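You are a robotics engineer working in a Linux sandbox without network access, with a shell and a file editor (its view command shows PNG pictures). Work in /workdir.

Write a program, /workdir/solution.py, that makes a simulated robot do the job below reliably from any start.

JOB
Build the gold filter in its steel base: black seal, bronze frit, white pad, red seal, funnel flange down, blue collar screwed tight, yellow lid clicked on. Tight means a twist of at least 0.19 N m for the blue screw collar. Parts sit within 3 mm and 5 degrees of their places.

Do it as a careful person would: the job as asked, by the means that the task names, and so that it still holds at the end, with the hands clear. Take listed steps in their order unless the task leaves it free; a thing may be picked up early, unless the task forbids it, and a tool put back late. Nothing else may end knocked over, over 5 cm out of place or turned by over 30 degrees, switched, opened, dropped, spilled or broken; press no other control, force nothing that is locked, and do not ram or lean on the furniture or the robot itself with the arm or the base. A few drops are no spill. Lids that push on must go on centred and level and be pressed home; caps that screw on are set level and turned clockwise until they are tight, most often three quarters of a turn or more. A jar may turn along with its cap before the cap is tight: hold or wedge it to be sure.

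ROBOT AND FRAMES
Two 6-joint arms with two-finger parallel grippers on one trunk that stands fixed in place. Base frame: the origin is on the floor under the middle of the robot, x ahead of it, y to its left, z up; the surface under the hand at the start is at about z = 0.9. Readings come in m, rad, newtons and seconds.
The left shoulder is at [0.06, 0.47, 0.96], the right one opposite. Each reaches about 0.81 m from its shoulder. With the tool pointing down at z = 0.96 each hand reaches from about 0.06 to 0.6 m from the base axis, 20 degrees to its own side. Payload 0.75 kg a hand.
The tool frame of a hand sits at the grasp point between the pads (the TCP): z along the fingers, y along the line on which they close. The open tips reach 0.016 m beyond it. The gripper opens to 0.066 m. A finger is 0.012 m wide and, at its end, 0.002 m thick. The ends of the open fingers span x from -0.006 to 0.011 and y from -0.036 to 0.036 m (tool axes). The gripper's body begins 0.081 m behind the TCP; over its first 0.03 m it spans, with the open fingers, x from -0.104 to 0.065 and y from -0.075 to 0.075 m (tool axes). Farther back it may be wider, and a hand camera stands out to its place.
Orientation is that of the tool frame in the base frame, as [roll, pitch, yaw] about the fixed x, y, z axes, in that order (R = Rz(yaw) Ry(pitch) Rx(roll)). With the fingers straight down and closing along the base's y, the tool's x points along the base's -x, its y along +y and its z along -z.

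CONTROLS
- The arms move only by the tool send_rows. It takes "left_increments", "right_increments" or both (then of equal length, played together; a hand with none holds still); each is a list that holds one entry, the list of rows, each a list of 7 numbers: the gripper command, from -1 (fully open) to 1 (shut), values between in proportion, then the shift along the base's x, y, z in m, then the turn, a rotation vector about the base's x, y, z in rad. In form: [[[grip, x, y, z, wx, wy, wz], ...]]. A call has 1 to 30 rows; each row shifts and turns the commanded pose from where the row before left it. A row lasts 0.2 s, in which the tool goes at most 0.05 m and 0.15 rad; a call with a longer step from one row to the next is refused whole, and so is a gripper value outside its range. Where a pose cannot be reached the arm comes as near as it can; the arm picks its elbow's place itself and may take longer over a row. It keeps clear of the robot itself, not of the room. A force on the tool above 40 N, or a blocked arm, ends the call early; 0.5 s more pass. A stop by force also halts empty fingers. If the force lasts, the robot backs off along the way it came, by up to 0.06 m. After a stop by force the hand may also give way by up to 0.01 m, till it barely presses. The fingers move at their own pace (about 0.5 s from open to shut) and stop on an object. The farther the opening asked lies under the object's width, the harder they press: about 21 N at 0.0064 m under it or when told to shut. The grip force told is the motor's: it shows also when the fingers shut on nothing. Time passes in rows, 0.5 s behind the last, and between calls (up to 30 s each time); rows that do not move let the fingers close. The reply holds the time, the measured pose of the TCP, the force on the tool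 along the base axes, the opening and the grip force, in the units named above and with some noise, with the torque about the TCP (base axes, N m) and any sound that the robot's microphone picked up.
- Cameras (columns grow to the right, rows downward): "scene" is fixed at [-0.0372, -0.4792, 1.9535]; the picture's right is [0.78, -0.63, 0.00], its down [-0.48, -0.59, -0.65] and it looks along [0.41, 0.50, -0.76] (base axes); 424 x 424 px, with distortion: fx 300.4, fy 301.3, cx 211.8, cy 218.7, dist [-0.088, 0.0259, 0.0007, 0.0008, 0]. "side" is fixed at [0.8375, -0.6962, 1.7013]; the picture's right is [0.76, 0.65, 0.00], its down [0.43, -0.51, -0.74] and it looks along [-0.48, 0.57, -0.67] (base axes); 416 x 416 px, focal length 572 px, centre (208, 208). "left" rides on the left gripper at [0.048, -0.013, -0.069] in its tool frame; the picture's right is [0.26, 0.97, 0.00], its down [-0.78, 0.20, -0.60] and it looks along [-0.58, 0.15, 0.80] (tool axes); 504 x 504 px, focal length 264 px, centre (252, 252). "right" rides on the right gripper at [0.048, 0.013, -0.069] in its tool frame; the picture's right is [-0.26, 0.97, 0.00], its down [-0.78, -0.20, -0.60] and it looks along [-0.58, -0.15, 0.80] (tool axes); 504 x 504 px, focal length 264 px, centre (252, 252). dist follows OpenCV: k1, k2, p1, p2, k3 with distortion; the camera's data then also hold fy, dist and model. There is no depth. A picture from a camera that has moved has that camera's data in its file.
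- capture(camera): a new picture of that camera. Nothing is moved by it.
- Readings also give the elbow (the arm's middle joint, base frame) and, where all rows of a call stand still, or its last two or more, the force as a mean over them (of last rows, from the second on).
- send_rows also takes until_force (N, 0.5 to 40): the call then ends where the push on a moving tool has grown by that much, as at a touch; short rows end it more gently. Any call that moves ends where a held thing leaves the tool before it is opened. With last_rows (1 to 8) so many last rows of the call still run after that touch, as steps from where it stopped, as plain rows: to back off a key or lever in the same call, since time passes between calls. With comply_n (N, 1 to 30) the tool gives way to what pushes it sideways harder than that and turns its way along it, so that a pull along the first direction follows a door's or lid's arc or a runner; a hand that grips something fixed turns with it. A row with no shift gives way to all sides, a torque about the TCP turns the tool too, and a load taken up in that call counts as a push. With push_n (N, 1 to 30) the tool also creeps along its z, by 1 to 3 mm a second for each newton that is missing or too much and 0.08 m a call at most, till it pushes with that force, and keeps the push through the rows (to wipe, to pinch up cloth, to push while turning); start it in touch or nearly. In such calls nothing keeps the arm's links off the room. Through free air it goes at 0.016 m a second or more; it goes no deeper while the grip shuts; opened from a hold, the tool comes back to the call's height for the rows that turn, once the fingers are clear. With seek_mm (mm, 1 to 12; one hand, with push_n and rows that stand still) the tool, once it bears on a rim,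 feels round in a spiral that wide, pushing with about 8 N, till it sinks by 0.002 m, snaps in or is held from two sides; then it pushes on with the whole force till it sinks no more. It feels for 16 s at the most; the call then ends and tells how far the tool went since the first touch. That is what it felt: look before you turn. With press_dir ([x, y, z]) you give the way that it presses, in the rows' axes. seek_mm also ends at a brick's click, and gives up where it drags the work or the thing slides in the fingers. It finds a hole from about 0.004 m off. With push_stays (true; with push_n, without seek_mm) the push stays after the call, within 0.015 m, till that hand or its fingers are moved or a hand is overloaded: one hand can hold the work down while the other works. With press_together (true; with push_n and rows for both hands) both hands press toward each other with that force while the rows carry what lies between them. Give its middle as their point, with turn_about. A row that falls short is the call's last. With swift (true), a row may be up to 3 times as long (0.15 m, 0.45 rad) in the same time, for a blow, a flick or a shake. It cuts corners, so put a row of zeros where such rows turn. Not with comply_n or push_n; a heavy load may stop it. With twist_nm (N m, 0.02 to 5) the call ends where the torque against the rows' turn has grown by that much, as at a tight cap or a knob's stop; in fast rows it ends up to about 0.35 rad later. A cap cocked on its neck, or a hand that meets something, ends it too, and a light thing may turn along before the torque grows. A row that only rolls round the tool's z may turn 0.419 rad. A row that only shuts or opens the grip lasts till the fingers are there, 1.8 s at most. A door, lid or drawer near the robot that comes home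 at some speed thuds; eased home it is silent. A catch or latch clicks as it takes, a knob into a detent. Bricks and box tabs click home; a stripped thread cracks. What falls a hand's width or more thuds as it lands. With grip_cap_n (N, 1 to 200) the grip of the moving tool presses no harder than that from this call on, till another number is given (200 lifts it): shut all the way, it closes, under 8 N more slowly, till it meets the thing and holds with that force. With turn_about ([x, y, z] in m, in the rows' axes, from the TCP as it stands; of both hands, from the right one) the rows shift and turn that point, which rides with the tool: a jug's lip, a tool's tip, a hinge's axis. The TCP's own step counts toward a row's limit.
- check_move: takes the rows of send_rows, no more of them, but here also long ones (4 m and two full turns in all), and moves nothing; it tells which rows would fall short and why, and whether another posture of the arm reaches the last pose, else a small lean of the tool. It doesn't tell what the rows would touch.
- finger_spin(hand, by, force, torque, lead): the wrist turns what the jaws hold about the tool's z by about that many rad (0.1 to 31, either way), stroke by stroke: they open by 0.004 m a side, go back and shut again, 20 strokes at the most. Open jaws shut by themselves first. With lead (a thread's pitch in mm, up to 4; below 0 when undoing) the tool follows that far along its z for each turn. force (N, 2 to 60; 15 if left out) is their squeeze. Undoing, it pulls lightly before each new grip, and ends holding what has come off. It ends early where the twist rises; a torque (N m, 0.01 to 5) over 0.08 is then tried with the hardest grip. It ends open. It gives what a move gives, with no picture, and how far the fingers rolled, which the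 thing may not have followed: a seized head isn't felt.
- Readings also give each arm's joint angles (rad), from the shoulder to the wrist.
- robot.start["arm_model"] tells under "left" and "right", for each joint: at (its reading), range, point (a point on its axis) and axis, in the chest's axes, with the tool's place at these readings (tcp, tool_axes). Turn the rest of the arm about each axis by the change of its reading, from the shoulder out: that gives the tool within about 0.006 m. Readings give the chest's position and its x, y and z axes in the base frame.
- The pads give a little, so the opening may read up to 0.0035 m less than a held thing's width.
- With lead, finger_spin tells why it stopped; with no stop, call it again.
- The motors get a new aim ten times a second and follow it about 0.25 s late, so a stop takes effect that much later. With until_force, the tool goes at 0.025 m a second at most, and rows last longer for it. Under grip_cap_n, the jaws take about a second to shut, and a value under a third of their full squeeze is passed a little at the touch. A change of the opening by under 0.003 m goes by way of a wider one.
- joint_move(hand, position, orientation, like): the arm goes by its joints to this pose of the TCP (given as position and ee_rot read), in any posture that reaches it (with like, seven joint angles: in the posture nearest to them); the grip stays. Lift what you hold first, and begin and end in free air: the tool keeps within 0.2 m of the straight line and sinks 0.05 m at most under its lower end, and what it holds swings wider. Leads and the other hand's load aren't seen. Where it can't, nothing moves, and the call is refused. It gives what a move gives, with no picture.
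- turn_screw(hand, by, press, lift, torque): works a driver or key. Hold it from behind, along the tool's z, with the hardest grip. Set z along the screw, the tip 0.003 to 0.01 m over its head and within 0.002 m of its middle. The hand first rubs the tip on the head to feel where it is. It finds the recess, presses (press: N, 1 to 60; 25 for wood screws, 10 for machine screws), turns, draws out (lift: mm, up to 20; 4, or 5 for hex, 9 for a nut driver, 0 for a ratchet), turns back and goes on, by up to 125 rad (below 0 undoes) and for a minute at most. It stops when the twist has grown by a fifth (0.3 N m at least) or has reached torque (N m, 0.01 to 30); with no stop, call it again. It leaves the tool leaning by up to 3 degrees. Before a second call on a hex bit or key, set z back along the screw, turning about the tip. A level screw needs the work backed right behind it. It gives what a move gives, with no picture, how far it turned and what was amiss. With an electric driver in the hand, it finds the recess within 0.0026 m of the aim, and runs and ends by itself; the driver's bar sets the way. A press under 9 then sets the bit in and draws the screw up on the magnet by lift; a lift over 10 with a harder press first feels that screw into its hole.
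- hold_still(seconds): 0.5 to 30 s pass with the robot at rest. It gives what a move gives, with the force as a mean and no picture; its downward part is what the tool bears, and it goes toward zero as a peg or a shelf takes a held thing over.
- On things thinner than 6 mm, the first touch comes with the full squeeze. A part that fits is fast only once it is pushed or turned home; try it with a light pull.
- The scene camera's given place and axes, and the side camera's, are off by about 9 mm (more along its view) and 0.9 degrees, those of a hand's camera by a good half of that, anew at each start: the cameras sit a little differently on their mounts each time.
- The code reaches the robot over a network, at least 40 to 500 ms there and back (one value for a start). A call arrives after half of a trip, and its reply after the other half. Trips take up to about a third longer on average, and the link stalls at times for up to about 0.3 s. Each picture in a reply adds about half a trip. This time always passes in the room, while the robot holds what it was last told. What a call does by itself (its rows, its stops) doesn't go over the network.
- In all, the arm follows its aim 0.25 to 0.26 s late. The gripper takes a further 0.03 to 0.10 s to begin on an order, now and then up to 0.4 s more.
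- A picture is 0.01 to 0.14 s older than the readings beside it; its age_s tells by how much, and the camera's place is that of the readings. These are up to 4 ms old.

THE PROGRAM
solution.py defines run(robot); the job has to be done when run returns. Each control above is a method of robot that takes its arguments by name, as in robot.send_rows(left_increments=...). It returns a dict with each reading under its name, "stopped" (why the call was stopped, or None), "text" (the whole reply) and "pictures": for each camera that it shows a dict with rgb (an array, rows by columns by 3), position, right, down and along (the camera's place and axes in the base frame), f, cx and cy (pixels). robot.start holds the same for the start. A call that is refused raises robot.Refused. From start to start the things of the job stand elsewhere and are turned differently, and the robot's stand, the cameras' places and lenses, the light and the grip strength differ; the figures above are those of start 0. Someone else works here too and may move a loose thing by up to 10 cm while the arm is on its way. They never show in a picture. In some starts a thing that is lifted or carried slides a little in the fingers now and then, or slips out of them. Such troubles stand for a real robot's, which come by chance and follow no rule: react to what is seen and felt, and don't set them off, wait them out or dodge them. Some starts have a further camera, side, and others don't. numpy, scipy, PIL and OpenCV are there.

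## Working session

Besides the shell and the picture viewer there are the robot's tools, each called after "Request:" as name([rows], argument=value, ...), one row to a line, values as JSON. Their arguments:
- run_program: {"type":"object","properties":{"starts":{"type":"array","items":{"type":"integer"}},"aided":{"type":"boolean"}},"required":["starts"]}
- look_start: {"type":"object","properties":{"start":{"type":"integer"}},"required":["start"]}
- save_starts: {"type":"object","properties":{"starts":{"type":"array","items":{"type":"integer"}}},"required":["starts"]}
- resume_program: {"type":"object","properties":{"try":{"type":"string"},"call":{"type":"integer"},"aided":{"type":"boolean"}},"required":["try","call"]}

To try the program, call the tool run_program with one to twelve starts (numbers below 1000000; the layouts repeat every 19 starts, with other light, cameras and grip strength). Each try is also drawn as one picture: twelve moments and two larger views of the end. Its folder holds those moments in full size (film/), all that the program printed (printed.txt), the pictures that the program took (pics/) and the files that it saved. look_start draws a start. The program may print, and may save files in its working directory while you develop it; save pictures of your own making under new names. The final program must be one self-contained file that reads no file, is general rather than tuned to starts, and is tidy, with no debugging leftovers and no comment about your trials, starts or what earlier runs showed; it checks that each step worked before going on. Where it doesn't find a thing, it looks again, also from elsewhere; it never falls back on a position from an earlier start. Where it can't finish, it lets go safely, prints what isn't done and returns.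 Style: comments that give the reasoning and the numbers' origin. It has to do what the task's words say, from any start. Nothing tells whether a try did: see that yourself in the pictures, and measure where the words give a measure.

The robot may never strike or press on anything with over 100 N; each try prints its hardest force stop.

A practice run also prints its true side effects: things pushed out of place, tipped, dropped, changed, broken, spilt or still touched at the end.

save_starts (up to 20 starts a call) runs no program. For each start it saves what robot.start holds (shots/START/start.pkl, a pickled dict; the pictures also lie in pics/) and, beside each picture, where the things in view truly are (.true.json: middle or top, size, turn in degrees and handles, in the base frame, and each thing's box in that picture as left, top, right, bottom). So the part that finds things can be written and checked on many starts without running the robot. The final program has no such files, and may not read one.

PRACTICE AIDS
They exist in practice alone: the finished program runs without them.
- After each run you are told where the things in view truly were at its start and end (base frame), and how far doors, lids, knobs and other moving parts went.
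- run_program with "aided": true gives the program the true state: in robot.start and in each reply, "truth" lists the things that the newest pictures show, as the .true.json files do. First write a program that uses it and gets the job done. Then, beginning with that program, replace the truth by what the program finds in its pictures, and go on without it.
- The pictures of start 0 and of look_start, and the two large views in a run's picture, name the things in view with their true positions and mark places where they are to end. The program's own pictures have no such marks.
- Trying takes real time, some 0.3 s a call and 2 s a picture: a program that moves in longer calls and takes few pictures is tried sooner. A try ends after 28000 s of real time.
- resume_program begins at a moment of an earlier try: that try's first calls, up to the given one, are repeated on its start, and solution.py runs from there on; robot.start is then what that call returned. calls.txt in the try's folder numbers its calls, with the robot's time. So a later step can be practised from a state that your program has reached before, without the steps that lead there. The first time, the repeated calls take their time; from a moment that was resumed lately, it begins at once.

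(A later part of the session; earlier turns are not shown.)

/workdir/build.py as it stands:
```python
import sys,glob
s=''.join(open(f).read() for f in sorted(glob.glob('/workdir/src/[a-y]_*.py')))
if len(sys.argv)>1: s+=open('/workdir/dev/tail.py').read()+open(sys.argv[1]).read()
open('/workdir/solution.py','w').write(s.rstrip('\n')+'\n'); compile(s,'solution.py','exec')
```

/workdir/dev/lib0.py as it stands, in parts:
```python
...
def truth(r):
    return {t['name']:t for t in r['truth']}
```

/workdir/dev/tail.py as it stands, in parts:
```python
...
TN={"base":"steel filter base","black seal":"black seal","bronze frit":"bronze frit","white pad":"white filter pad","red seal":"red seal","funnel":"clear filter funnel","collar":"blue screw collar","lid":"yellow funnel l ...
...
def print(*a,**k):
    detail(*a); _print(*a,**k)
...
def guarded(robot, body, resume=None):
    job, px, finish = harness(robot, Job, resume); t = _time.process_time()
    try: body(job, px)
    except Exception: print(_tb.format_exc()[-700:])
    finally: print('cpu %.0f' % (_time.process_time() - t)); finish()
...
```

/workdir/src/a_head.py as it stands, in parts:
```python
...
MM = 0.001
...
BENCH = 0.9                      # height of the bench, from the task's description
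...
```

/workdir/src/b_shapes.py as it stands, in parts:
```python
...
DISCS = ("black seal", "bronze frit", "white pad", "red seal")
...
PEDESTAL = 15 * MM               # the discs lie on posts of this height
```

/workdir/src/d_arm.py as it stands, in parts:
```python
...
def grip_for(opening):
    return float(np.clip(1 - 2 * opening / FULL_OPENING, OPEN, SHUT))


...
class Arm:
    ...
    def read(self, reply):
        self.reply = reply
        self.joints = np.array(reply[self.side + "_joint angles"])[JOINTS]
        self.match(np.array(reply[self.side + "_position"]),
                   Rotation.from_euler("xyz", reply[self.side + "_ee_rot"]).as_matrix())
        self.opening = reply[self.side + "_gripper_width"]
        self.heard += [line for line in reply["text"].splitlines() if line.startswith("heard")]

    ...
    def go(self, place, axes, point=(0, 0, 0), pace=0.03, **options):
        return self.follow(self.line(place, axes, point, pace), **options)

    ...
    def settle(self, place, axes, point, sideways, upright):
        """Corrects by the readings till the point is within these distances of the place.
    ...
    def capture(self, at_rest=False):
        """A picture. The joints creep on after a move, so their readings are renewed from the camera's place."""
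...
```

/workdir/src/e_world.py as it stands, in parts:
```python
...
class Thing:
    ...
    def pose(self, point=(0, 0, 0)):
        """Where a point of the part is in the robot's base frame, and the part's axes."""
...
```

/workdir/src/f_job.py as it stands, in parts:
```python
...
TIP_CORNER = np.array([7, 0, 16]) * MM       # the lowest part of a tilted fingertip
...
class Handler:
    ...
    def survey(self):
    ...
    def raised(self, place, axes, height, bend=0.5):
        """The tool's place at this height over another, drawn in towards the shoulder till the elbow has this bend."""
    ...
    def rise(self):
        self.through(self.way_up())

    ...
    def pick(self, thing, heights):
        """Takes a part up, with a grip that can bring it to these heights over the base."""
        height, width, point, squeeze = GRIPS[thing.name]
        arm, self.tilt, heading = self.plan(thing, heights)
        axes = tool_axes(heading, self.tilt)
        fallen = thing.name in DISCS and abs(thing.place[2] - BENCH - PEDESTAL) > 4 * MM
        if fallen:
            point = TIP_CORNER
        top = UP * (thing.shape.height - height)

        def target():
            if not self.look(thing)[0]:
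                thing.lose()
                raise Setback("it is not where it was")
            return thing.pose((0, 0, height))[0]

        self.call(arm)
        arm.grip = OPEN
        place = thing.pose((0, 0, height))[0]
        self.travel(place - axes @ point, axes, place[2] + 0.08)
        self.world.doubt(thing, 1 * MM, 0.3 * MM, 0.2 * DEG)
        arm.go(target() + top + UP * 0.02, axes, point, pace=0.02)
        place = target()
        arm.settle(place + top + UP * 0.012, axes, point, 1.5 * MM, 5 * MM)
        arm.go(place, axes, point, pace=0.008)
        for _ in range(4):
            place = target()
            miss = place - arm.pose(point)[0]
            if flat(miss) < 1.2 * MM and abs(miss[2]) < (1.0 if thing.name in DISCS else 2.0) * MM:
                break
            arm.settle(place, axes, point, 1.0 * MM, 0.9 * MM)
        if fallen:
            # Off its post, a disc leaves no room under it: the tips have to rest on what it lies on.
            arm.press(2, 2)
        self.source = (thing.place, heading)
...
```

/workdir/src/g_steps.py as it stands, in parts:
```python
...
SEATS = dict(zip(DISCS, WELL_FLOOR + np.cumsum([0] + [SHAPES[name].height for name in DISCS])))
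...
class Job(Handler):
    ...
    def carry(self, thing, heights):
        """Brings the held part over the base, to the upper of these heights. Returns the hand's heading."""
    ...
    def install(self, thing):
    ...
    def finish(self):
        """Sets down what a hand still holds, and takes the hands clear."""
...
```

Request:
run_program(starts=[31,29,35,18], aided=true)

```text
start 31: the program ran to its end; ended at 210 s after 152 calls; force stops 0; side effects: gf collar is still touched; picture: runs/034_start31/film.png
truly, at the start (base frame, m): steel filter base middle [0.346, -0.078, 0.93], turned -89.0 degrees; black seal middle [0.286, 0.115, 0.916], turned -121.0 degrees; bronze frit middle [0.347, 0.077, 0.917], turned -121.0 degrees; white filter pad middle [0.324, 0.176, 0.916], turned -121.0 degrees; red seal middle [0.385, 0.138, 0.916], turned -121.0 degrees; clear filter funnel middle [0.467, 0.078, 0.93], turned 81.0 degrees; blue screw collar middle [0.423, -0.202, 0.91], turned 124.0 degrees; yellow funnel lid middle [0.478, -0.109, 0.906], turned -3.0 degrees; disc rest middle [0.335, 0.126, 0.907], turned -121.0 degrees; memory module middle [0.612, -0.295, 0.905], turned -85.0 degrees; waste bottle cap middle [0.665, 0.065, 1.064], turned -90.0 degrees; intake tray middle [0.645, -0.3, 0.916], turned -86.0 degrees; memory module middle [0.646, -0.302, 0.905], turned -87.0 degrees; waste bottle middle [0.665, 0.065, 0.986], turned -90.0 degrees; laptop memory module middle [0.678, -0.255, 0.905], turned -86.0 degrees; short stir bar middle [0.674, -0.085, 0.908], turned -82.0 degrees
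truly, at the end (base frame, m): steel filter base middle [0.346, -0.078, 0.93], turned -89.0 degrees; bronze frit middle [0.347, 0.077, 0.917], turned -121.0 degrees; white filter pad middle [0.324, 0.176, 0.916], turned -121.0 degrees; red seal middle [0.385, 0.138, 0.916], turned -121.0 degrees; clear filter funnel middle [0.335, -0.078, 0.985], turned 61.0 degrees; blue screw collar middle [0.335, -0.078, 1.016], turned 143.0 degrees; yellow funnel lid middle [0.478, -0.109, 0.906], turned -3.0 degrees; disc rest middle [0.335, 0.126, 0.907], turned -121.0 degrees; short stir bar middle [0.674, -0.085, 0.908], turned -82.0 degrees; waste bottle cap middle [0.665, 0.065, 1.064], turned -90.0 degrees; waste bottle middle [0.665, 0.065, 0.986], turned -90.0 degrees; glass dish middle [0.685, -0.085, 0.907], turned -90.0 degrees; memory module middle [0.612, -0.295, 0.905], turned -85.0 degrees; long stir bar middle [0.696, -0.085, 0.908], turned -102.0 degrees; intake tray middle [0.645, -0.3, 0.916], turned -86.0 degrees; memory module middle [0.646, -0.302, 0.905], turned -87.0 degrees
0 1 h92.3 F-3 f0 c1 | 1 h90.6 F-2 f0 c1 | 1 h92.1 F-1 f0 c1 | 1 h91.8 F-1 f0 c1 | 1 h90.6 F-2 f1 c1 | 1 h92.1 F-3 f0 c1 | 1 h89.2 F-3 f0 c1
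cpu 13

start 29: the program ran to its end; ended at 178 s after 110 calls; force stops 0; side effects: gf collar is still touched; picture: runs/034_start29/film.png
truly, at the start (base frame, m): steel filter base middle [0.341, -0.081, 0.93], turned -80.0 degrees; black seal middle [0.365, 0.062, 0.916], turned -97.0 degrees; bronze frit middle [0.436, 0.053, 0.917], turned -97.0 degrees; white filter pad middle [0.374, 0.134, 0.916], turned -97.0 degrees; red seal middle [0.446, 0.124, 0.916], turned -97.0 degrees; clear filter funnel middle [0.281, -0.21, 0.93], turned -19.0 degrees; blue screw collar middle [0.312, -0.305, 0.91], turned 135.0 degrees; yellow funnel lid middle [0.41, -0.193, 0.906], turned -63.0 degrees; disc rest middle [0.405, 0.093, 0.907], turned -97.0 degrees; hood light switch middle [0.459, 0.25, 1.3], turned to 14.0 degrees (shut -14.0, open 14.0); waste bottle cap middle [0.665, 0.015, 1.064], turned -90.0 degrees; memory module middle [0.612, -0.345, 0.905], turned -85.0 degrees; waste bottle middle [0.665, 0.015, 0.986], turned -90.0 degrees; wash bottle middle [0.676, 0.125, 1.005], turned -30.0 degrees; intake tray middle [0.645, -0.35, 0.916], turned -86.0 degrees; memory module middle [0.646, -0.352, 0.905], turned -87.0 degrees
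truly, at the end (base frame, m): steel filter base middle [0.341, -0.081, 0.93], turned -80.0 degrees; black seal middle [0.365, 0.062, 0.916], turned -97.0 degrees; bronze frit middle [0.436, 0.053, 0.917], turned -97.0 degrees; white filter pad middle [0.374, 0.134, 0.916], turned -97.0 degrees; red seal middle [0.446, 0.124, 0.916], turned -97.0 degrees; clear filter funnel middle [0.331, -0.083, 0.985], turned -21.0 degrees; blue screw collar middle [0.33, -0.083, 1.015], turned 156.0 degrees; yellow funnel lid middle [0.41, -0.193, 0.906], turned -63.0 degrees; disc rest middle [0.405, 0.093, 0.907], turned -97.0 degrees; hood light switch middle [0.459, 0.25, 1.3], turned to 14.0 degrees (shut -14.0, open 14.0); waste bottle cap middle [0.665, 0.015, 1.064], turned -90.0 degrees; waste bottle middle [0.665, 0.015, 0.986], turned -90.0 degrees; glass dish middle [0.685, -0.135, 0.907], turned -90.0 degrees; long stir bar middle [0.696, -0.135, 0.908], turned -102.0 degrees; memory module middle [0.612, -0.345, 0.905], turned -85.0 degrees; wash bottle middle [0.676, 0.125, 1.005], turned -30.0 degrees
truly, parts that move: hood light switch turns from -14 (shut) to 14 (open) degrees: 14 at the start, 14 to 14 on the way, 14 at the end
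0 1 h86.6 F-2 f0 c1 | 1 h90.1 F-2 f0 c1 | 1 h90.8 F-3 f0 c1 | 0 h100.1 F9 f3 c3 | 1 h89.7 F-3 f0 c1 | 0 h100.6 F8 f0 c2 | 1 h89.2 F-2 f0 c1
cpu 13

start 35: the program ran to its end; ended at 285 s after 162 calls; force stops 0; side effects: gf collar is still touched; picture: runs/034_start35/film.png
truly, at the start (base frame, m): steel filter base middle [0.469, -0.046, 0.93], turned 96.0 degrees; black seal middle [0.365, 0.063, 0.916], turned -89.0 degrees; bronze frit middle [0.437, 0.064, 0.917], turned -89.0 degrees; white filter pad middle [0.364, 0.135, 0.916], turned -89.0 degrees; red seal middle [0.436, 0.136, 0.916], turned -89.0 degrees; clear filter funnel middle [0.355, -0.034, 0.93], turned -145.0 degrees; blue screw collar middle [0.475, -0.177, 0.91], turned 59.0 degrees; yellow funnel lid middle [0.346, -0.188, 0.906], turned 115.0 degrees; disc rest middle [0.401, 0.099, 0.907], turned -89.0 degrees; hood light switch middle [0.509, 0.3, 1.3], turned to 14.0 degrees (shut -14.0, open 14.0)
truly, at the end (base frame, m): steel filter base middle [0.469, -0.046, 0.93], turned 96.0 degrees; black seal middle [0.365, 0.063, 0.916], turned -89.0 degrees; bronze frit middle [0.437, 0.064, 0.917], turned -89.0 degrees; white filter pad middle [0.364, 0.135, 0.916], turned -89.0 degrees; red seal middle [0.436, 0.136, 0.916], turned -89.0 degrees; clear filter funnel middle [0.481, -0.045, 0.985], turned -153.0 degrees; blue screw collar middle [0.481, -0.044, 1.015], turned 55.0 degrees; yellow funnel lid middle [0.346, -0.188, 0.906], turned 115.0 degrees; disc rest middle [0.401, 0.099, 0.907], turned -89.0 degrees; waste bottle cap middle [0.715, 0.065, 1.064], turned -90.0 degrees; waste bottle middle [0.715, 0.065, 0.986], turned -90.0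 degrees; short stir bar middle [0.724, -0.085, 0.908], turned -82.0 degrees; glass dish middle [0.735, -0.085, 0.907], turned -90.0 degrees; long stir bar middle [0.746, -0.085, 0.908], turned -102.0 degrees; hood light switch middle [0.509, 0.3, 1.3], turned to 14.0 degrees (shut -14.0, open 14.0); memory module middle [0.662, -0.295, 0.905], turned -85.0 degrees
truly, parts that move: hood light switch turns from -14 (shut) to 14 (open) degrees: 14 at the start, 14 to 14 on the way, 14 at the end
24 1 h92.6 F-1 f0 c1 | 1 h91.8 F-2 f0 c1 | 1 h92.0 F-3 f0 c1 | 1 h91.6 F-2 f0 c0 | 1 h93.9 F-3 f0 c1 | 1 h93.7 F-3 f0 c1 | 1 h92.3 F-2 f1 c1
cpu 15

start 18: the program ran to its end; ended at 216 s after 137 calls; force stops 0; side effects: gf collar is still touched; picture: runs/034_start18/film.png
truly, at the start (base frame, m): steel filter base middle [0.325, 0.042, 0.93], turned -70.0 degrees; black seal middle [0.363, 0.191, 0.916], turned -65.0 degrees; bronze frit middle [0.428, 0.222, 0.917], turned -65.0 degrees; white filter pad middle [0.332, 0.257, 0.916], turned -65.0 degrees; red seal middle [0.398, 0.287, 0.916], turned -65.0 degrees; clear filter funnel middle [0.27, -0.134, 0.93], turned -29.0 degrees; blue screw collar middle [0.393, -0.237, 0.91], turned 149.0 degrees; yellow funnel lid middle [0.455, -0.001, 0.906], turned 67.0 degrees; disc rest middle [0.38, 0.239, 0.907], turned -65.0 degrees; waste bottle cap middle [0.665, 0.165, 1.064], turned -90.0 degrees; waste bottle middle [0.665, 0.165, 0.986], turned -90.0 degrees; wash bottle middle [0.676, 0.274, 1.005], turned -30.0 degrees; memory module middle [0.612, -0.195, 0.905], turned -85.0 degrees
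truly, at the end (base frame, m): steel filter base middle [0.325, 0.042, 0.93], turned -70.0 degrees; black seal middle [0.363, 0.191, 0.916], turned -65.0 degrees; bronze frit middle [0.428, 0.222, 0.917], turned -65.0 degrees; white filter pad middle [0.332, 0.257, 0.916], turned -65.0 degrees; red seal middle [0.398, 0.287, 0.916], turned -65.0 degrees; clear filter funnel middle [0.315, 0.038, 0.985], turned -23.0 degrees; blue screw collar middle [0.315, 0.038, 1.015], turned 177.0 degrees; yellow funnel lid middle [0.455, -0.001, 0.906], turned 67.0 degrees; disc rest middle [0.38, 0.239, 0.907], turned -65.0 degrees; waste bottle cap middle [0.665, 0.165, 1.064], turned -90.0 degrees; waste bottle middle [0.665, 0.165, 0.986], turned -90.0 degrees; short stir bar middle [0.674, 0.015, 0.908], turned -82.0 degrees; glass dish middle [0.685, 0.015, 0.907], turned -90.0 degrees; memory module middle [0.612, -0.195, 0.905], turned -85.0 degrees; long stir bar middle [0.696, 0.015, 0.908], turned -102.0 degrees; intake tray middle [0.645, -0.2, 0.916], turned -86.0 degrees
SLID funnel call 38 [ 3.5  0.5 -3.8] 1
20 0 h100.1 F4 f0 c1 | 1 h91.2 F-3 f0 c1 | 0 h100.1 F4 f0 c1 | 1 h88.6 F-3 f1 c0 | 1 h89.5 F-3 f0 c0 | 1 h90.4 F-2 f0 c1 | 1 h87.5 F-3 f0 c0
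cpu 15
```

```bash
cd /workdir && python - <<'E'
def sub(f,a,b):
    s=open(f).read(); assert s.count(a)==1,(f,a,s.count(a)); open(f,'w').write(s.replace(a,b))
sub('src/f_job.py','''        fallen = thing.name in DISCS and abs(thing.place[2] - BENCH - PEDESTAL) > 4 * MM
        if fallen:
            point = TIP_CORNER
''','')
sub('src/f_job.py','''        place = target()
        arm.settle(place + top''','''        place = target()
        fallen = thing.name in DISCS and abs(thing.place[2] - BENCH - PEDESTAL) > 4 * MM
        if fallen:
            point = TIP_CORNER
        arm.settle(place + top''')
E
cat > dev/z3.py <<'E'
DROP = list(SEATS)
def run(robot):
    def body(job, px):
        rng = np.random.default_rng(int(robot.start['pictures']['left']['rgb'].sum()))
        job.survey(); carry = job.carry; done = set()
        def carry2(t, hs):
            if t.name in DROP and t.name not in done:
                done.add(t.name); arm = job.arm; f = rng.uniform(0, 0.75)
                job.rise(); p, ax = arm.pose(); goal = p + f * (job.base.place - t.pose()[0]) * (1, 1, 0)
                arm.go(job.raised(goal, ax, 0), ax); at = t.pose()[0]
                g = grip_for(arm.opening + 0.006)
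                px.send_rows(**{arm.side + '_increments': [[[g, 0, 0, 0, 0, 0, 0]] * 3]})
                r = px.send_rows(**{arm.side + '_increments': [[[1, 0, 0, 0, 0, 0, 0]]]})
                r = px.capture(camera='scene'); tt = px.truth.get(TN[t.name])
                print('DROP', t.name, at.round(2), '->', tt and (tt['centre'], tt['tilt']))
            return carry(t, hs)
        job.carry = carry2
        for n in SEATS:
            try: job.install(job.things[n])
            except Trouble as e:
                print('TROUBLE', e); job.finish()
        job.finish()
    guarded(robot, body)
E
python build.py dev/z3.py
```

```text
(no output)
```

Request:
run_program(starts=[39,40,41,42,43,44], aided=true)

```text
start 39: the program ran to its end; ended at 844 s after 603 calls; force stops 0; side effects: gf lid is still touched; picture: runs/035_start39/film.png
truly, at the start (base frame, m): steel filter base middle [0.325, 0.037, 0.93], turned -91.0 degrees; black seal middle [0.284, 0.18, 0.916], turned -111.0 degrees; bronze frit middle [0.352, 0.154, 0.917], turned -111.0 degrees; white filter pad middle [0.31, 0.248, 0.916], turned -111.0 degrees; red seal middle [0.377, 0.222, 0.916], turned -111.0 degrees; clear filter funnel middle [0.357, -0.274, 0.93], turned -127.0 degrees; blue screw collar middle [0.466, -0.169, 0.91], turned -150.0 degrees; yellow funnel lid middle [0.3, -0.06, 0.906], turned -180.0 degrees; disc rest middle [0.331, 0.201, 0.907], turned -111.0 degrees; waste bottle cap middle [0.665, 0.115, 1.064], turned -90.0 degrees; memory module middle [0.612, -0.245, 0.905], turned -85.0 degrees; waste bottle middle [0.665, 0.115, 0.986], turned -90.0 degrees
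truly, at the end (base frame, m): steel filter base middle [0.325, 0.037, 0.93], turned -91.0 degrees; black seal middle [0.314, 0.036, 0.945], turned 135.0 degrees; clear filter funnel middle [0.277, -0.21, 0.921], turned -113.0 degrees; blue screw collar middle [0.441, -0.068, 0.91], turned -150.0 degrees; yellow funnel lid middle [-0.003, 0.0, 0.839], turned -146.0 degrees; disc rest middle [0.322, 0.204, 0.907], turned -117.0 degrees
truly, parts that move: left waste cupboard door turns from 0 (shut) to 108 (open) degrees: 0 at the start, 0 to 0 on the way, 0 at the end; hood light switch turns from -14 (shut) to 14 (open) degrees: 14 at the start, 14 to 14 on the way, 14 at the end
'TRUE', array([-14.,  73.,  -1.]), 180)
WELL black seal L10 None None ('TRUE', array([-14.,  73.,  -1.]), 180)
black seal: it is not in the well; trying again
WELL black seal L20 1.4 0.92 ('TRUE', array([-0., -1., 43.]), 180)
DROP bronze frit [0.32 0.08 1.  ] -> ([0.335, 0.108, 0.902], 180)
bronze frit: it slipped out of the fingers; trying again
WELL bronze frit L26 None None ('TRUE', array([21., 71., -0.]), 180)
WELL bronze frit L27 None None ('TRUE', array([21., 71., -0.]), 180)
bronze frit: it is not in the well; trying again
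WELL bronze frit L37 3.0 0.98 ('TRUE', array([-0., -1., 47.]), 180)
DROP white pad [0.31 0.13 1.  ] -> ([0.318, 0.165, 0.906], 180)
white pad: it slipped out of the fingers; trying again
WELL white pad L43 None None None
WELL white pad L44 None None ('TRUE', array([  4., 128.,   5.]), 180)
white pad: it is not in the well; trying again
WELL white pad L54 2.3 0.98 ('TRUE', array([-0., -0., 51.]), 180)
DROP red seal [0.35 0.14 1.  ] -> ([0.318, 0.121, 0.904], 172)
red seal: it slipped out of the fingers; trying again
WELL red seal L60 None None ('TRUE', array([ 4., 84.,  2.]), 172)
WELL red seal L61 None None ('TRUE', array([ 4., 84.,  2.]), 172)
red seal: it is not in the well; trying again
red seal: it is not where it was; trying again
red seal: it is not where it was; trying again
red seal: it is not where it was; trying again
WELL red seal L81 0.8 0.96 ('TRUE', array([-0., -1., 53.]), 180)
DROP funnel [ 0.35 -0.25  0.99] -> ([0.277, -0.21, 0.921], 93)
funnel: it slipped out of the fingers; trying again
funnel: it is not on the base; trying again
TROUBLE not found: funnel
collar: the hand is up against something; trying again
DROP collar [ 0.38 -0.06  1.  ] -> ([0.45, -0.074, 0.91], 0)
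collar: it slipped out of the fingers; trying again
collar: it is not on the base; trying again
collar: the right arm does not reach [-0.001 -0.001  0.118]; trying again
collar: the hand is up against something; trying again
collar: the right arm does not reach [-0.001 -0.001  0.118]; trying again
collar: the right arm does not reach [-0.001 -0.001  0.118]; trying again
collar: the right arm does not reach [-0.001 -0.001  0.118]; trying again
TROUBLE the collar could not be put in place
DROP lid [ 0.31 -0.01  1.  ] -> ([0.29, -0.058, 0.906], 0)
lid: it slipped out of the fingers; trying again
lid: it is not on the base; trying again
lid: the base is not where it was; trying again
TROUBLE the right arm cannot get above [ 0.252 -0.113  1.261]
cpu 63

start 40: the program ran to its end; ended at 798 s after 501 calls; force stops 0; side effects: gf lid is still touched; picture: runs/035_start40/film.png
truly, at the start (base frame, m): steel filter base middle [0.381, -0.097, 0.93], turned -24.0 degrees; black seal middle [0.385, 0.031, 0.916], turned -61.0 degrees; bronze frit middle [0.449, 0.066, 0.917], turned -61.0 degrees; white filter pad middle [0.351, 0.095, 0.916], turned -61.0 degrees; red seal middle [0.414, 0.129, 0.916], turned -61.0 degrees; clear filter funnel middle [0.323, -0.241, 0.93], turned 52.0 degrees; blue screw collar middle [0.31, -0.329, 0.91], turned 149.0 degrees; yellow funnel lid middle [0.471, -0.231, 0.906], turned 138.0 degrees; disc rest middle [0.4, 0.08, 0.907], turned -61.0 degrees; hood light switch middle [0.459, 0.25, 1.3], turned to 14.0 degrees (shut -14.0, open 14.0); waste bottle cap middle [0.665, 0.015, 1.064], turned -90.0 degrees; memory module middle [0.612, -0.345, 0.905], turned -85.0 degrees; waste bottle middle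 [0.665, 0.015, 0.986], turned -90.0 degrees; short stir bar middle [0.674, -0.135, 0.908], turned -82.0 degrees; glass dish middle [0.685, -0.135, 0.907], turned -90.0 degrees; intake tray middle [0.645, -0.35, 0.916], turned -86.0 degrees
truly, at the end (base frame, m): steel filter base middle [0.381, -0.097, 0.93], turned -24.0 degrees; black seal middle [0.377, -0.107, 0.945], turned 34.0 degrees; bronze frit middle [0.376, -0.107, 0.949], turned -126.0 degrees; white filter pad middle [0.359, 0.006, 0.905], turned -55.0 degrees; red seal middle [0.389, 0.003, 0.91], turned 89.0 degrees; clear filter funnel middle [0.398, -0.302, 0.921], turned 0.0 degrees; blue screw collar middle [0.312, -0.265, 0.91], turned 150.0 degrees; yellow funnel lid middle [0.128, -0.195, 0.839], turned 137.0 degrees; hood light switch middle [0.459, 0.25, 1.3], turned to 14.0 degrees (shut -14.0, open 14.0); disc rest middle [0.4, 0.08, 0.907], turned -61.0 degrees; memory module middle [0.612, -0.345, 0.905], turned -85.0 degrees
truly, parts that move: hood light switch turns from -14 (shut) to 14 (open) degrees: 14 at the start, 14 to 14 on the way, 14 at the end; left waste cupboard door turns from 0 (shut) to 108 (open) degrees: 0 at the start, 0 to 0 on the way, 0 at the end; right waste cupboard door turns from 0 (shut) to 108 (open) degrees: 0 at the start, 0 to 0 on the way, 0 at the end

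DROP bronze frit [ 0.4  -0.05  1.01] -> ([0.438, -0.017, 0.902], 0)
bronze frit: it slipped out of the fingers; trying again
WELL bronze frit L35 None None ('TRUE', array([61., 90., -0.]), 0)
WELL bronze frit L36 None None ('TRUE', array([61., 90., -0.]), 0)
bronze frit: it is not in the well; trying again
DROP white pad [0.36 0.   1.  ] -> ([0.363, 0.003, 0.905], 11)
white pad: it slipped out of the fingers; trying again
WELL white pad L53 None None ('TRUE', array([-14., 110.,   4.]), 11)
WELL white pad L54 None None ('TRUE', array([-14., 110.,   4.]), 11)
white pad: it is not in the well; trying again
white pad: it is not where it was; trying again
white pad: it is not where it was; trying again
white pad: it is not where it was; trying again
white pad: it is not where it was; trying again
white pad: it is not where it was; trying again
white pad: it is not where it was; trying again
TROUBLE the white pad could not be put in place
DROP red seal [ 0.39 -0.01  1.  ] -> ([0.389, 0.003, 0.91], 152)
red seal: it slipped out of the fingers; trying again
WELL red seal L79 None None ('TRUE', array([ 12., 110.,   8.]), 152)
WELL red seal L80 None None ('TRUE', array([ 12., 110.,   8.]), 152)
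red seal: it is not in the well; trying again
TROUBLE not found: red seal
funnel: it is not where it was; trying again
DROP funnel [ 0.36 -0.22  1.  ] -> ([0.38, -0.301, 0.921], 93)
funnel: it slipped out of the fingers; trying again
funnel: it is not on the base; trying again
TROUBLE not found: funnel
DROP collar [ 0.32 -0.27  0.99] -> ([0.312, -0.265, 0.91], 0)
collar: it slipped out of the fingers; trying again
collar: the right arm does not reach [ 0.331 -0.153  1.173]; trying again
collar: the right arm does not reach [ 0.33  -0.154  1.173]; trying again
collar: the right arm does not reach [ 0.33  -0.154  1.174]; trying again
collar: the right arm does not reach [ 0.33  -0.154  1.174]; trying again
collar: the right arm does not reach [ 0.329 -0.154  1.174]; trying again
collar: the right arm does not reach [ 0.329 -0.154  1.174]; trying again
collar: the right arm does not reach [ 0.329 -0.154  1.175]; trying again
TROUBLE the collar could not be put in place
DROP lid [ 0.47 -0.23  1.07] -> ([0.475, -0.227, 0.906], 0)
lid: it slipped out of the fingers; trying again
lid: it is not on the base; trying again
SLID lid call 460 [-0.3 -0.1  6.7] 2
lid: the base is not where it was; trying again
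lid: it slipped out of the fingers; trying again
TROUBLE not found: lid
cpu 55

start 41: the program ran to its end; ended at 1044 s after 605 calls; force stops 0; side effects: gf seal1 on the floor; gf lid is still touched; picture: runs/035_start41/film.png
truly, at the start (base frame, m): steel filter base middle [0.363, -0.023, 0.93], turned -86.0 degrees; black seal middle [0.363, 0.081, 0.916], turned -80.0 degrees; bronze frit middle [0.434, 0.093, 0.917], turned -80.0 degrees; white filter pad middle [0.351, 0.152, 0.916], turned -80.0 degrees; red seal middle [0.422, 0.164, 0.916], turned -80.0 degrees; clear filter funnel middle [0.482, -0.066, 0.93], turned 169.0 degrees; blue screw collar middle [0.382, -0.23, 0.91], turned -92.0 degrees; yellow funnel lid middle [0.461, -0.144, 0.906], turned -65.0 degrees; disc rest middle [0.392, 0.122, 0.907], turned -80.0 degrees
truly, at the end (base frame, m): steel filter base middle [0.363, -0.023, 0.93], turned -86.0 degrees; white filter pad middle [0.353, -0.024, 0.949], turned 7.0 degrees; red seal middle [0.352, -0.023, 0.952], turned -46.0 degrees; clear filter funnel middle [0.442, 0.004, 0.921], turned 20.0 degrees; blue screw collar middle [0.372, -0.19, 0.91], turned -82.0 degrees; yellow funnel lid middle [0.001, 0.002, 0.839], turned -129.0 degrees; disc rest middle [0.391, 0.118, 0.907], turned -80.0 degrees
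truly, parts that move: left waste cupboard door turns from 0 (shut) to 108 (open) degrees: 0 at the start, 0 to 0 on the way, 0 at the end; hood light switch turns from -14 (shut) to 14 (open) degrees: 14 at the start, 14 to 14 on the way, 14 at the end; right waste cupboard door turns from 0 (shut) to 108 (open) degrees: 0 at the start, 0 to 0 on the way, 0 at the end
DROP black seal [0.35 0.   1.01] -> ([0.355, 0.031, 0.919], 90)
black seal: it slipped out of the fingers; trying again
WELL black seal L9 None None ('TRUE', array([ 3., 55., 17.]), 90)
WELL black seal L10 None None ('TRUE', array([ 3., 55., 17.]), 90)
black seal: it is not in the well; trying again
TROUBLE not found: black seal
DROP bronze frit [0.39 0.03 1.  ] -> ([0.352, -0.024, 0.946], 180)
bronze frit: it slipped out of the fingers; trying again
WELL bronze frit L28 1.1 1.0 ('TRUE', array([-0., -0., 44.]), 180)
DROP white pad [0.35 0.13 1.  ] -> ([0.375, 0.12, 0.906], 0)
white pad: it slipped out of the fingers; trying again
WELL white pad L34 None None ('TRUE', array([ 23., 144.,   5.]), 0)
WELL white pad L35 None None ('TRUE', array([ 23., 144.,   5.]), 0)
white pad: it is not in the well; trying again
white pad: it is not where it was; trying again
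white pad: it is not where it was; trying again
white pad: the hand is up against something; trying again
white pad: the hand is up against something; trying again
white pad: it slipped out of the fingers; trying again
DROP red seal [0.4  0.09 1.  ] -> ([0.392, 0.088, 0.906], 0)
red seal: it slipped out of the fingers; trying again
WELL red seal L62 None None ('TRUE', array([ 40., 112.,   4.]), 0)
WELL red seal L63 None None ('TRUE', array([ 40., 112.,   4.]), 0)
red seal: it is not in the well; trying again
red seal: the hand is up against something; trying again
red seal: the hand is up against something; trying again
DROP funnel [ 0.39 -0.04  1.  ] -> ([0.442, 0.004, 0.921], 93)
funnel: it slipped out of the fingers; trying again
funnel: it is not on the base; trying again
TROUBLE not found: funnel
DROP collar [ 0.37 -0.19  1.  ] -> ([0.377, -0.187, 0.91], 0)
collar: it slipped out of the fingers; trying again
collar: it is not on the base; trying again
collar: the base is not where it was; trying again
collar: the right arm does not reach [-0.001 -0.001  0.118]; trying again
collar: the base is not where it was; trying again
collar: the base is not where it was; trying again
collar: the base is not where it was; trying again
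collar: the right arm does not reach [ 0.35  -0.024  1.034]; trying again
TROUBLE the collar could not be put in place
DROP lid [ 0.42 -0.1   1.  ] -> ([0.422, -0.1, 0.906], 0)
lid: it slipped out of the fingers; trying again
lid: it is not on the base; trying again
lid: it is not on the base; trying again
TROUBLE not found: lid
cpu 69

start 42: the program ran to its end; ended at 991 s after 611 calls; force stops 0; side effects: none; picture: runs/035_start42/film.png
truly, at the start (base frame, m): steel filter base middle [0.501, -0.079, 0.93], turned -48.0 degrees; black seal middle [0.399, 0.181, 0.916], turned -108.0 degrees; bronze frit middle [0.467, 0.158, 0.917], turned -108.0 degrees; white filter pad middle [0.421, 0.249, 0.916], turned -108.0 degrees; red seal middle [0.489, 0.227, 0.916], turned -108.0 degrees; clear filter funnel middle [0.557, -0.222, 0.93], turned 102.0 degrees; blue screw collar middle [0.429, -0.222, 0.91], turned -125.0 degrees; yellow funnel lid middle [0.397, 0.055, 0.906], turned -82.0 degrees; steel thumb nut middle [0.43, -0.748, 0.982], turned -90.0 degrees; clear head cover middle [0.43, -0.8, 0.97], turned -90.0 degrees; worn brown roller middle [0.409, -0.8, 0.947], turned -90.0 degrees; black rotor plate middle [0.43, -0.8, 0.968], turned -90.0 degrees; white roller middle [0.441, -0.782, 0.947], turned -90.0 degrees; disc rest middle [0.444, 0.204, 0.907], turned -108.0 degrees; spare roller head middle [0.43, -0.8, 0.942], turned -90.0 degrees; green spares dish middle [0.395, -0.925, 0.904], turned -90.0 degrees
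truly, at the end (base frame, m): steel filter base middle [0.501, -0.079, 0.93], turned -48.0 degrees; bronze frit middle [0.492, -0.086, 0.949], turned -120.0 degrees; white filter pad middle [0.428, 0.225, 0.913], turned -109.0 degrees; red seal middle [0.493, -0.086, 0.952], turned -127.0 degrees; clear filter funnel middle [0.574, -0.216, 0.921], turned 15.0 degrees; blue screw collar middle [0.449, -0.201, 0.91], turned -127.0 degrees; yellow funnel lid middle [0.383, -0.184, 0.906], turned 97.0 degrees; disc rest middle [0.444, 0.204, 0.907], turned -108.0 degrees
truly, parts that move: left waste cupboard door turns from 0 (shut) to 108 (open) degrees: 0 at the start, 0 to 0 on the way, 0 at the end; right waste cupboard door turns from 0 (shut) to 108 (open) degrees: 0 at the start, 0 to 0 on the way, 0 at the end
, 0)
black seal: the base is not where it was; trying again
WELL black seal L14 None None ('TRUE', array([-39.,  98.,  -1.]), 0)
WELL black seal L15 None None ('TRUE', array([-39.,  98.,  -1.]), 0)
black seal: it is not in the well; trying again
DROP bronze frit [0.48 0.11 1.01] -> ([0.475, 0.103, 0.902], 0)
bronze frit: it slipped out of the fingers; trying again
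WELL bronze frit L30 None None ('TRUE', array([-18., 189.,  -0.]), 0)
WELL bronze frit L31 None None ('TRUE', array([-18., 189.,  -0.]), 0)
bronze frit: it is not in the well; trying again
SLID bronze frit call 132 [ 3.9  1.2 -1.7] 1
bronze frit: it slipped out of the fingers; trying again
DROP white pad [0.44 0.23 1.  ] -> ([0.427, 0.225, 0.913], 21)
white pad: it slipped out of the fingers; trying again
WELL white pad L48 None None None
WELL white pad L49 None None None
white pad: it is not in the well; trying again
TROUBLE not found: white pad
DROP red seal [0.5  0.23 1.01] -> ([0.494, 0.223, 0.916], 0)
red seal: it slipped out of the fingers; trying again
WELL red seal L67 None None None
WELL red seal L68 None None None
red seal: it is not in the well; trying again
WELL red seal L82 3.1 0.66 ('TRUE', array([ 0.,  0., 50.]), 0)
DROP funnel [ 0.52 -0.12  1.  ] -> ([0.574, -0.216, 0.921], 93)
funnel: it slipped out of the fingers; trying again
funnel: it is not on the base; trying again
TROUBLE not found: funnel
collar: the hand is up against something; trying again
DROP collar [ 0.45 -0.2   1.  ] -> ([0.442, -0.201, 0.91], 0)
collar: it slipped out of the fingers; trying again
collar: it is not on the base; trying again
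collar: the base is not where it was; trying again
SLID collar call 392 [-0.   0.1  3.3] 3
collar: the base is not where it was; trying again
collar: the base is not where it was; trying again
collar: the base is not where it was; trying again
collar: the base is not where it was; trying again
TROUBLE the collar could not be put in place
DROP lid [0.41 0.04 1.  ] -> ([0.403, 0.04, 0.906], 0)
lid: it slipped out of the fingers; trying again
lid: it is not on the base; trying again
SLID lid call 524 [1.7 0.1 1.9] 1
lid: the base is not where it was; trying again
lid: the base is not where it was; trying again
lid: the base is not where it was; trying again
lid: the base is not where it was; trying again
SLID lid call 590 [1.6 0.1 2.1] 1
lid: the base is not where it was; trying again
lid: it slipped out of the fingers; trying again
TROUBLE the lid could not be put in place
cpu 89

start 43: the program ran to its end; ended at 536 s after 401 calls; force stops 0; side effects: none; picture: runs/035_start43/film.png
truly, at the start (base frame, m): steel filter base middle [0.315, -0.187, 0.93], turned -16.0 degrees; black seal middle [0.364, -0.017, 0.916], turned -92.0 degrees; bronze frit middle [0.436, -0.02, 0.917], turned -92.0 degrees; white filter pad middle [0.367, 0.055, 0.916], turned -92.0 degrees; red seal middle [0.438, 0.052, 0.916], turned -92.0 degrees; clear filter funnel middle [0.339, -0.356, 0.93], turned 140.0 degrees; blue screw collar middle [0.466, -0.164, 0.91], turned -68.0 degrees; yellow funnel lid middle [0.471, -0.274, 0.906], turned -20.0 degrees; hood light switch middle [0.459, 0.2, 1.3], turned to 14.0 degrees (shut -14.0, open 14.0); disc rest middle [0.401, 0.017, 0.907], turned -92.0 degrees; waste bottle cap middle [0.665, -0.035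, 1.064], turned -90.0 degrees
truly, at the end (base frame, m): steel filter base middle [0.315, -0.187, 0.93], turned -16.0 degrees; white filter pad middle [0.313, -0.197, 0.952], turned 101.0 degrees; red seal middle [0.428, 0.039, 0.914], turned -88.0 degrees; clear filter funnel middle [0.313, -0.197, 0.985], turned 163.0 degrees; blue screw collar middle [0.409, -0.184, 0.91], turned -68.0 degrees; yellow funnel lid middle [0.436, -0.254, 0.906], turned -20.0 degrees; hood light switch middle [0.459, 0.2, 1.3], turned to 14.0 degrees (shut -14.0, open 14.0); memory module middle [0.612, -0.395, 0.905], turned -85.0 degrees
truly, parts that move: hood light switch turns from -14 (shut) to 14 (open) degrees: 14 at the start, 14 to 14 on the way, 14 at the end; left waste cupboard door turns from 0 (shut) to 108 (open) degrees: 0 at the start, 0 to 0 on the way, 0 at the end
DROP black seal [ 0.34 -0.11  1.  ] -> ([0.339, -0.107, 0.901], 0)
black seal: it slipped out of the fingers; trying again
WELL black seal L11 None None ('TRUE', array([27., 91., -1.]), 0)
WELL black seal L12 None None ('TRUE', array([27., 91., -1.]), 0)
black seal: it is not in the well; trying again
DROP bronze frit [ 0.4  -0.08  1.  ] -> ([0.394, -0.084, 0.902], 0)
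bronze frit: it slipped out of the fingers; trying again
WELL bronze frit L29 None None ('TRUE', array([ 82., 114.,  -0.]), 0)
WELL bronze frit L30 None None ('TRUE', array([ 82., 114.,  -0.]), 0)
bronze frit: it is not in the well; trying again
SLID bronze frit call 134 [ 3.3  0.9 -3.8] 5
SLID bronze frit call 138 [-3.8 -0.9  3.1] 9
WELL bronze frit L44 18.4 0.92 ('TRUE', array([ 1.,  1., 47.]), 0)
DROP white pad [ 0.33 -0.12  1.01] -> ([0.368, -0.13, 0.901], 0)
white pad: it slipped out of the fingers; trying again
WELL white pad L51 None None ('TRUE', array([56., 68., -0.]), 0)
WELL white pad L52 None None ('TRUE', array([56., 68., -0.]), 0)
white pad: it is not in the well; trying again
DROP red seal [0.43 0.04 1.01] -> ([0.428, 0.039, 0.914], 24)
red seal: it slipped out of the fingers; trying again
WELL red seal L69 None None ('TRUE', array([116., 237.,  12.]), 24)
WELL red seal L70 None None ('TRUE', array([116., 237.,  12.]), 24)
red seal: it is not in the well; trying again
TROUBLE not found: red seal
DROP funnel [ 0.33 -0.27  0.99] -> ([0.326, -0.274, 0.93], 0)
funnel: it slipped out of the fingers; trying again
funnel: it does not stand in the well; trying again
funnel: it is not where it was; trying again
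funnel: it is not where it was; trying again
DROP collar [ 0.39 -0.18  1.05] -> ([0.409, -0.184, 0.91], 0)
collar: it slipped out of the fingers; trying again
TROUBLE the right arm cannot get above [ 0.323 -0.191  1.229]
DROP lid [ 0.44 -0.25  1.07] -> ([0.436, -0.254, 0.906], 0)
lid: it slipped out of the fingers; trying again
TROUBLE the right arm cannot get above [ 0.321 -0.191  1.233]
cpu 33

start 44: the program ran to its end; ended at 751 s after 514 calls; force stops 0; side effects: none; picture: runs/035_start44/film.png
truly, at the start (base frame, m): steel filter base middle [0.424, 0.023, 0.93], turned -84.0 degrees; black seal middle [0.482, 0.146, 0.916], turned -71.0 degrees; bronze frit middle [0.55, 0.17, 0.917], turned -71.0 degrees; white filter pad middle [0.458, 0.214, 0.916], turned -71.0 degrees; red seal middle [0.526, 0.238, 0.916], turned -71.0 degrees; clear filter funnel middle [0.442, -0.142, 0.93], turned 82.0 degrees; blue screw collar middle [0.54, -0.14, 0.91], turned -132.0 degrees; yellow funnel lid middle [0.393, -0.267, 0.906], turned 52.0 degrees; disc rest middle [0.504, 0.192, 0.907], turned -71.0 degrees
truly, at the end (base frame, m): steel filter base middle [0.424, 0.023, 0.93], turned -84.0 degrees; white filter pad middle [0.428, 0.142, 0.901], turned -34.0 degrees; clear filter funnel middle [0.53, -0.055, 0.921], turned 87.0 degrees; blue screw collar middle [0.448, -0.021, 0.926], turned -133.0 degrees; yellow funnel lid middle [0.505, -0.123, 0.906], turned -40.0 degrees; disc rest middle [0.504, 0.192, 0.907], turned -71.0 degrees
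truly, parts that move: left waste cupboard door turns from 0 (shut) to 108 (open) degrees: 0 at the start, 0 to 0 on the way, 0 at the end; hood light switch turns from -14 (shut) to 14 (open) degrees: 14 at the start, 14 to 14 on the way, 14 at the end; right waste cupboard door turns from 0 (shut) to 108 (open) degrees: 0 at the start, 0 to 0 on the way, 0 at the end
DROP black seal [0.47 0.12 1.01] -> ([0.461, 0.102, 0.904], 171)
black seal: it slipped out of the fingers; trying again
WELL black seal L9 None None ('TRUE', array([48., 80.,  2.]), 171)
WELL black seal L10 None None ('TRUE', array([48., 80.,  2.]), 171)
black seal: it is not in the well; trying again
WELL black seal L22 1.8 0.76 ('TRUE', array([-0.,  0., 43.]), 180)
DROP bronze frit [0.5  0.11 1.  ] -> ([0.498, 0.111, 0.905], 9)
bronze frit: it slipped out of the fingers; trying again
WELL bronze frit L28 None None ('TRUE', array([85., 89.,  3.]), 9)
WELL bronze frit L29 None None ('TRUE', array([85., 89.,  3.]), 9)
bronze frit: it is not in the well; trying again
bronze frit: it is not where it was; trying again
bronze frit: it is not where it was; trying again
bronze frit: it is not where it was; trying again
bronze frit: it is not where it was; trying again
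bronze frit: it is not where it was; trying again
bronze frit: it is not where it was; trying again
TROUBLE the bronze frit could not be put in place
DROP white pad [0.46 0.19 1.  ] -> ([0.429, 0.145, 0.901], 0)
white pad: it slipped out of the fingers; trying again
DROP red seal [0.46 0.1  1.01] -> ([0.454, 0.099, 0.901], 0)
red seal: it slipped out of the fingers; trying again
WELL red seal L60 None None ('TRUE', array([41., 77., -1.]), 0)
WELL red seal L61 None None ('TRUE', array([41., 77., -1.]), 0)
red seal: it is not in the well; trying again
WELL red seal L72 11.7 0.5 ('TRUE', array([-0.,  0., 46.]), 0)
WELL red seal L74 7.3 0.7 ('TRUE', array([-0.,  0., 46.]), 0)
DROP funnel [ 0.43 -0.06  1.  ] -> ([0.529, -0.057, 0.921], 93)
funnel: it slipped out of the fingers; trying again
funnel: it is not on the base; trying again
TROUBLE not found: funnel
collar: the hand is up against something; trying again
DROP collar [ 0.45 -0.03  1.  ] -> ([0.448, -0.021, 0.926], 42)
collar: it slipped out of the fingers; trying again
collar: it is not on the base; trying again
TROUBLE not found: collar
lid: it is not where it was; trying again
lid: the hand is up against something; trying again
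DROP lid [ 0.42 -0.12  0.99] -> ([0.415, -0.12, 0.906], 0)
lid: it slipped out of the fingers; trying again
lid: it is not on the base; trying again
lid: the base is not where it was; trying again
TROUBLE the right arm cannot get above [ 0.284 -0.134  1.261]
cpu 50
```

```bash
cd /workdir; grep -n "WELL white\|WELL red" runs/035_start44/detail.txt; awk '/MARK .recover funnel/,/MARK .carry funnel/' runs/035_start43/detail.txt | grep -v send_rows | cut -c1-190 | head -24; sed -n 1,25p tools/show.py
```

```text
309:WELL white pad L54 0.8 0.67 None
340:WELL red seal L60 None None ('TRUE', array([41., 77., -1.]), 0)
343:WELL red seal L61 None None ('TRUE', array([41., 77., -1.]), 0)
403:WELL red seal L72 11.7 0.5 ('TRUE', array([-0.,  0., 46.]), 0)
417:WELL red seal L74 7.3 0.7 ('TRUE', array([-0.,  0., 46.]), 0)
431:WELL red seal L76 2.2 0.74 ('TRUE', array([-0.,  0., 46.]), 0)
MARK 'recover funnel' call 290 t 392.6 {}
LET GO funnel [ 0.8  0.5 99.9] 0.4
MARK 'secure funnel' call 291 t 393.8 {}
  [293] L87 r base        view 1.00 sup 0.85 surp 1.1 [ 0.5  0.2 -1. ] [0.1 0.3]  TRUE [0.315, -0.187, 0.93] yaw -16.0 tilt 0
  [293] L87 r funnel      view 1.00 sup 0.60 surp 2.8 [-1.7 -0.9  2.5] [-0.5 -0. ] over [-0.  0. 56.] 0.0 TRUE [ 14. -76.   0.] tilt 0
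  [293] L87 r funnel      view 1.00 sup 0.60 surp 3.0 [-2.  -1.1  1. ] [-0.6 -0.1] over [-0. -0. 60.] 0.0 TRUE [ 14. -76.   0.] tilt 0
  [293] L87 r funnel      view 1.00 sup 0.57 surp 1.2 [-2.  -0.9  3.1] [-0.2  1.4] over [-0.  0. 56.] 0.0 TRUE [ 14. -76.   0.] tilt 0
  [293] L87 r funnel      view 1.00 sup 0.57 surp 0.9 [-2.1 -1.1  0.6] [-0.2  1.7] over [-0. -0. 60.] 0.0 TRUE [ 14. -76.   0.] tilt 0
  [295] L88 r base        view 1.00 sup 0.93 surp 1.3 [-0.5 -0.2 -1.6] [-0.1  0.4]  TRUE [0.315, -0.187, 0.93] yaw -16.0 tilt 0
  [295] L88 r funnel      view 1.00 sup 0.65 surp 2.7 [-1.2 -1.   3.6] [-0.5 -0.7] over [ 0. -0. 56.] 0.0 TRUE [ 14. -76.   0.] tilt 0
  [295] L88 r funnel      view 1.00 sup 0.71 surp 2.3 [-1.3 -0.9  1.4] [ 0.4 -0.9] over [ 0.  0. 60.] 0.0 TRUE [ 14. -76.   0.] tilt 0
funnel: it does not stand in the well; trying again
MARK 'recover funnel+' call 295 t 398.3 {}
PLAN funnel right tilt 0 heading 47
  [298] L89 r funnel      view 1.00 sup 0.38 surp 0.6 [-0.3  0.2  1.3] [ 0.5 -0.1]  TRUE [0.326, -0.274, 0.93] yaw 141.0 tilt 0
funnel: it is not where it was; trying again
MARK 'recover funnel++' call 298 t 400.8 {}
  [301] L90 r collar      view 1.00 sup 0.98 surp 0.2 [-0.2  0.4 -0.5] [-0.1  0. ]  TRUE [0.466, -0.164, 0.91] yaw -68.0 tilt 0
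  [301] L90 r lid         view 1.00 sup 1.00 surp 0.2 [-0.1 -0.1  0.3] [-0. -0.]  TRUE [0.471, -0.274, 0.906] yaw -20.0 tilt 0
  [301] L90 r base        view 0.89 sup 0.74 surp 2.0 [ 0.7 -0.4 -1. ] [ 0.2 -0.1]  TRUE [0.315, -0.187, 0.93] yaw -16.0 tilt 0
  [301] L90 r funnel      view 1.00 sup 0.89 surp 2.0 [-0.3  0.5  2.4] [-0.5 -0.4]  TRUE [0.326, -0.274, 0.93] yaw 141.0 tilt 0
PLAN funnel right tilt 0 heading 86
  [303] L91 r funnel      view 1.00 sup 0.85 surp 1.2 [ 2.2  1.8 -1.3] [0.3 0. ]  TRUE [0.326, -0.274, 0.93] yaw 141.0 tilt 0
  [305] L92 r funnel      view 1.00 sup 0.08 surp 1.2 [ 0.9 -0.   1. ] [ 0.2 -0.1]  TRUE [0.352, -0.323, 0.93] yaw 142.0 tilt 0
"show.py run looks... : overlays of the fits"
exec(open('/workdir/dev/load.py').read())
import argparse
ap=argparse.ArgumentParser(); ap.add_argument('run'); ap.add_argument('looks',nargs='+'); ap.add_argument('-s',type=int,default=480); ap.add_argument('-c',type=int,default=3); ap.add_argument('-f',action='store_true'); ap.add_argument('-n',action='store_true'); ap.add_argument('-o')
a=ap.parse_args(); L=pickle.load(open(glob.glob(f'/workdir/runs/{a.run}*')[0]+'/log.pkl','rb'))['looks']; ims=[]
for w in a.looks:
    for i in (range(int(w.split(':')[0]),min(len(L),int(w.split(':')[1]))) if ':' in w else [int(w)]):
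        l=L[i]; F=[f for f in l['fits'] if not a.o or a.o in f['name']]; pts=[f['pixels'] for f in F]; box=None
        if a.f or not pts: box=(252,252,504)
        elif a.n: p=np.vstack(pts); lo=p.min(0)-10; hi=p.max(0)+10; box=(*(lo+hi)/2,max(hi-lo))
        ims.append(draw(cv2.imdecode(l['jpg'],1),[] if a.n else pts,box=box,size=a.s,text=f'L{i} '+' '.join(f"{f['name'][:5]} {f['support']:.2f}" for f in F)))
mont(ims,min(a.c,len(ims)),'/workdir/view/a.png')
```

```bash
cd /workdir && python tools/show.py 035_start44 54 -s 500 -n && cp view/a.png view/b.png && python tools/show.py 035_start43 88 -s 500 && python - <<'E'
import cv2,numpy as np
a=cv2.imread('/workdir/view/a.png');b=cv2.imread('/workdir/view/b.png');cv2.imwrite('/workdir/view/a.png',np.hstack([b,a]))
E
grep -h "^WELL white" runs/03[01]*/detail.txt runs/026*/detail.txt | cut -c1-80; grep -h "^WELL black" runs/03[01]*/detail.txt runs/026*/detail.txt | cut -c1-40 | awk '{printf "%s/%s ",$5,$6}'; echo; grep -h "^WELL bronze" runs/03[01]*/detail.txt  | awk '{printf "%s/%s ",$5,$6}'; echo;  grep -h "^WELL red" runs/03[01]*/detail.txt  | awk '{printf "%s/%s ",$5,$6}'
```

```text
WELL white pad L35 0.5 0.97 ('TRUE', array([-0., -0., 51.]), 0)
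WELL white pad L33 0.1 0.97 ('TRUE', array([ 0., -0., 51.]), 0)
WELL white pad L30 1.5 0.93 ('TRUE', array([ 0.,  1., 51.]), 0)
WELL white pad L30 0.5 0.97 ('TRUE', array([-1.,  1., 51.]), 0)
WELL white pad L35 2.1 0.97 ('TRUE', array([ 1., -1., 51.]), 0)
WELL white pad L37 1.0 0.95 ('TRUE', array([-1.,  0., 51.]), 0)
WELL white pad L30 0.3 0.97 ('TRUE', array([ 0.,  0., 51.]), 0)
WELL white pad L39 0.2 0.95 ('TRUE', array([-0., -0., 51.]), 0)
WELL white pad L33 0.9 0.97 ('TRUE', array([-0., -0., 51.]), 0)
WELL white pad L34 0.5 1.0 ('TRUE', array([-0.,  0., 51.]), 0)
WELL white pad L34 0.3 0.97 ('TRUE', array([ 0., -1., 51.]), 0)
WELL white pad L35 1.2 1.0 ('TRUE', array([ 0., -0., 51.]), 0)
WELL white pad L32 (True, True) [ 5.507 -0.008  0.017] sup 1.00 view 0.61 surp 0
WELL white pad L33 (True, True) [5.314 0.023 0.03 ] sup 0.97 view 0.60 surp 1.3 
WELL white pad L32 (True, True) [5.425 0.015 0.052] sup 0.95 view 0.61 surp 1.4 
WELL white pad L33 (True, True) [ 5.312 -0.02  -0.026] sup 0.97 view 0.53 surp 0
WELL white pad L35 (True, True) [5.449 0.04  0.07 ] sup 0.95 view 0.63 surp 0.6 
WELL white pad L32 (True, True) [ 5.415 -0.004  0.047] sup 1.00 view 0.56 surp 0
0.4/0.9 0.7/0.94 0.8/0.95 1.2/0.91 1.1/0.79 3.3/0.61 0.2/0.87 0.4/0.9 1.1/0.79 0.3/0.62 0.6/0.94 1.9/0.75 (True,/True) (True,/True) (True,/True) (True,/True) (True,/True) (True,/True) 
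0.5/0.97 0.6/1.0 0.5/0.97 0.6/0.91 1.3/0.97 1.0/0.83 1.2/1.0 0.2/0.91 1.1/1.0 0.8/0.97 0.8/0.97 0.7/0.94 
0.8/0.99 0.7/0.99 1.0/0.96 0.7/0.98 1.1/0.95 0.9/0.91 0.7/0.97 0.9/0.97 0.5/0.98 0.9/0.98 0.7/0.98 1.1/0.99 
```

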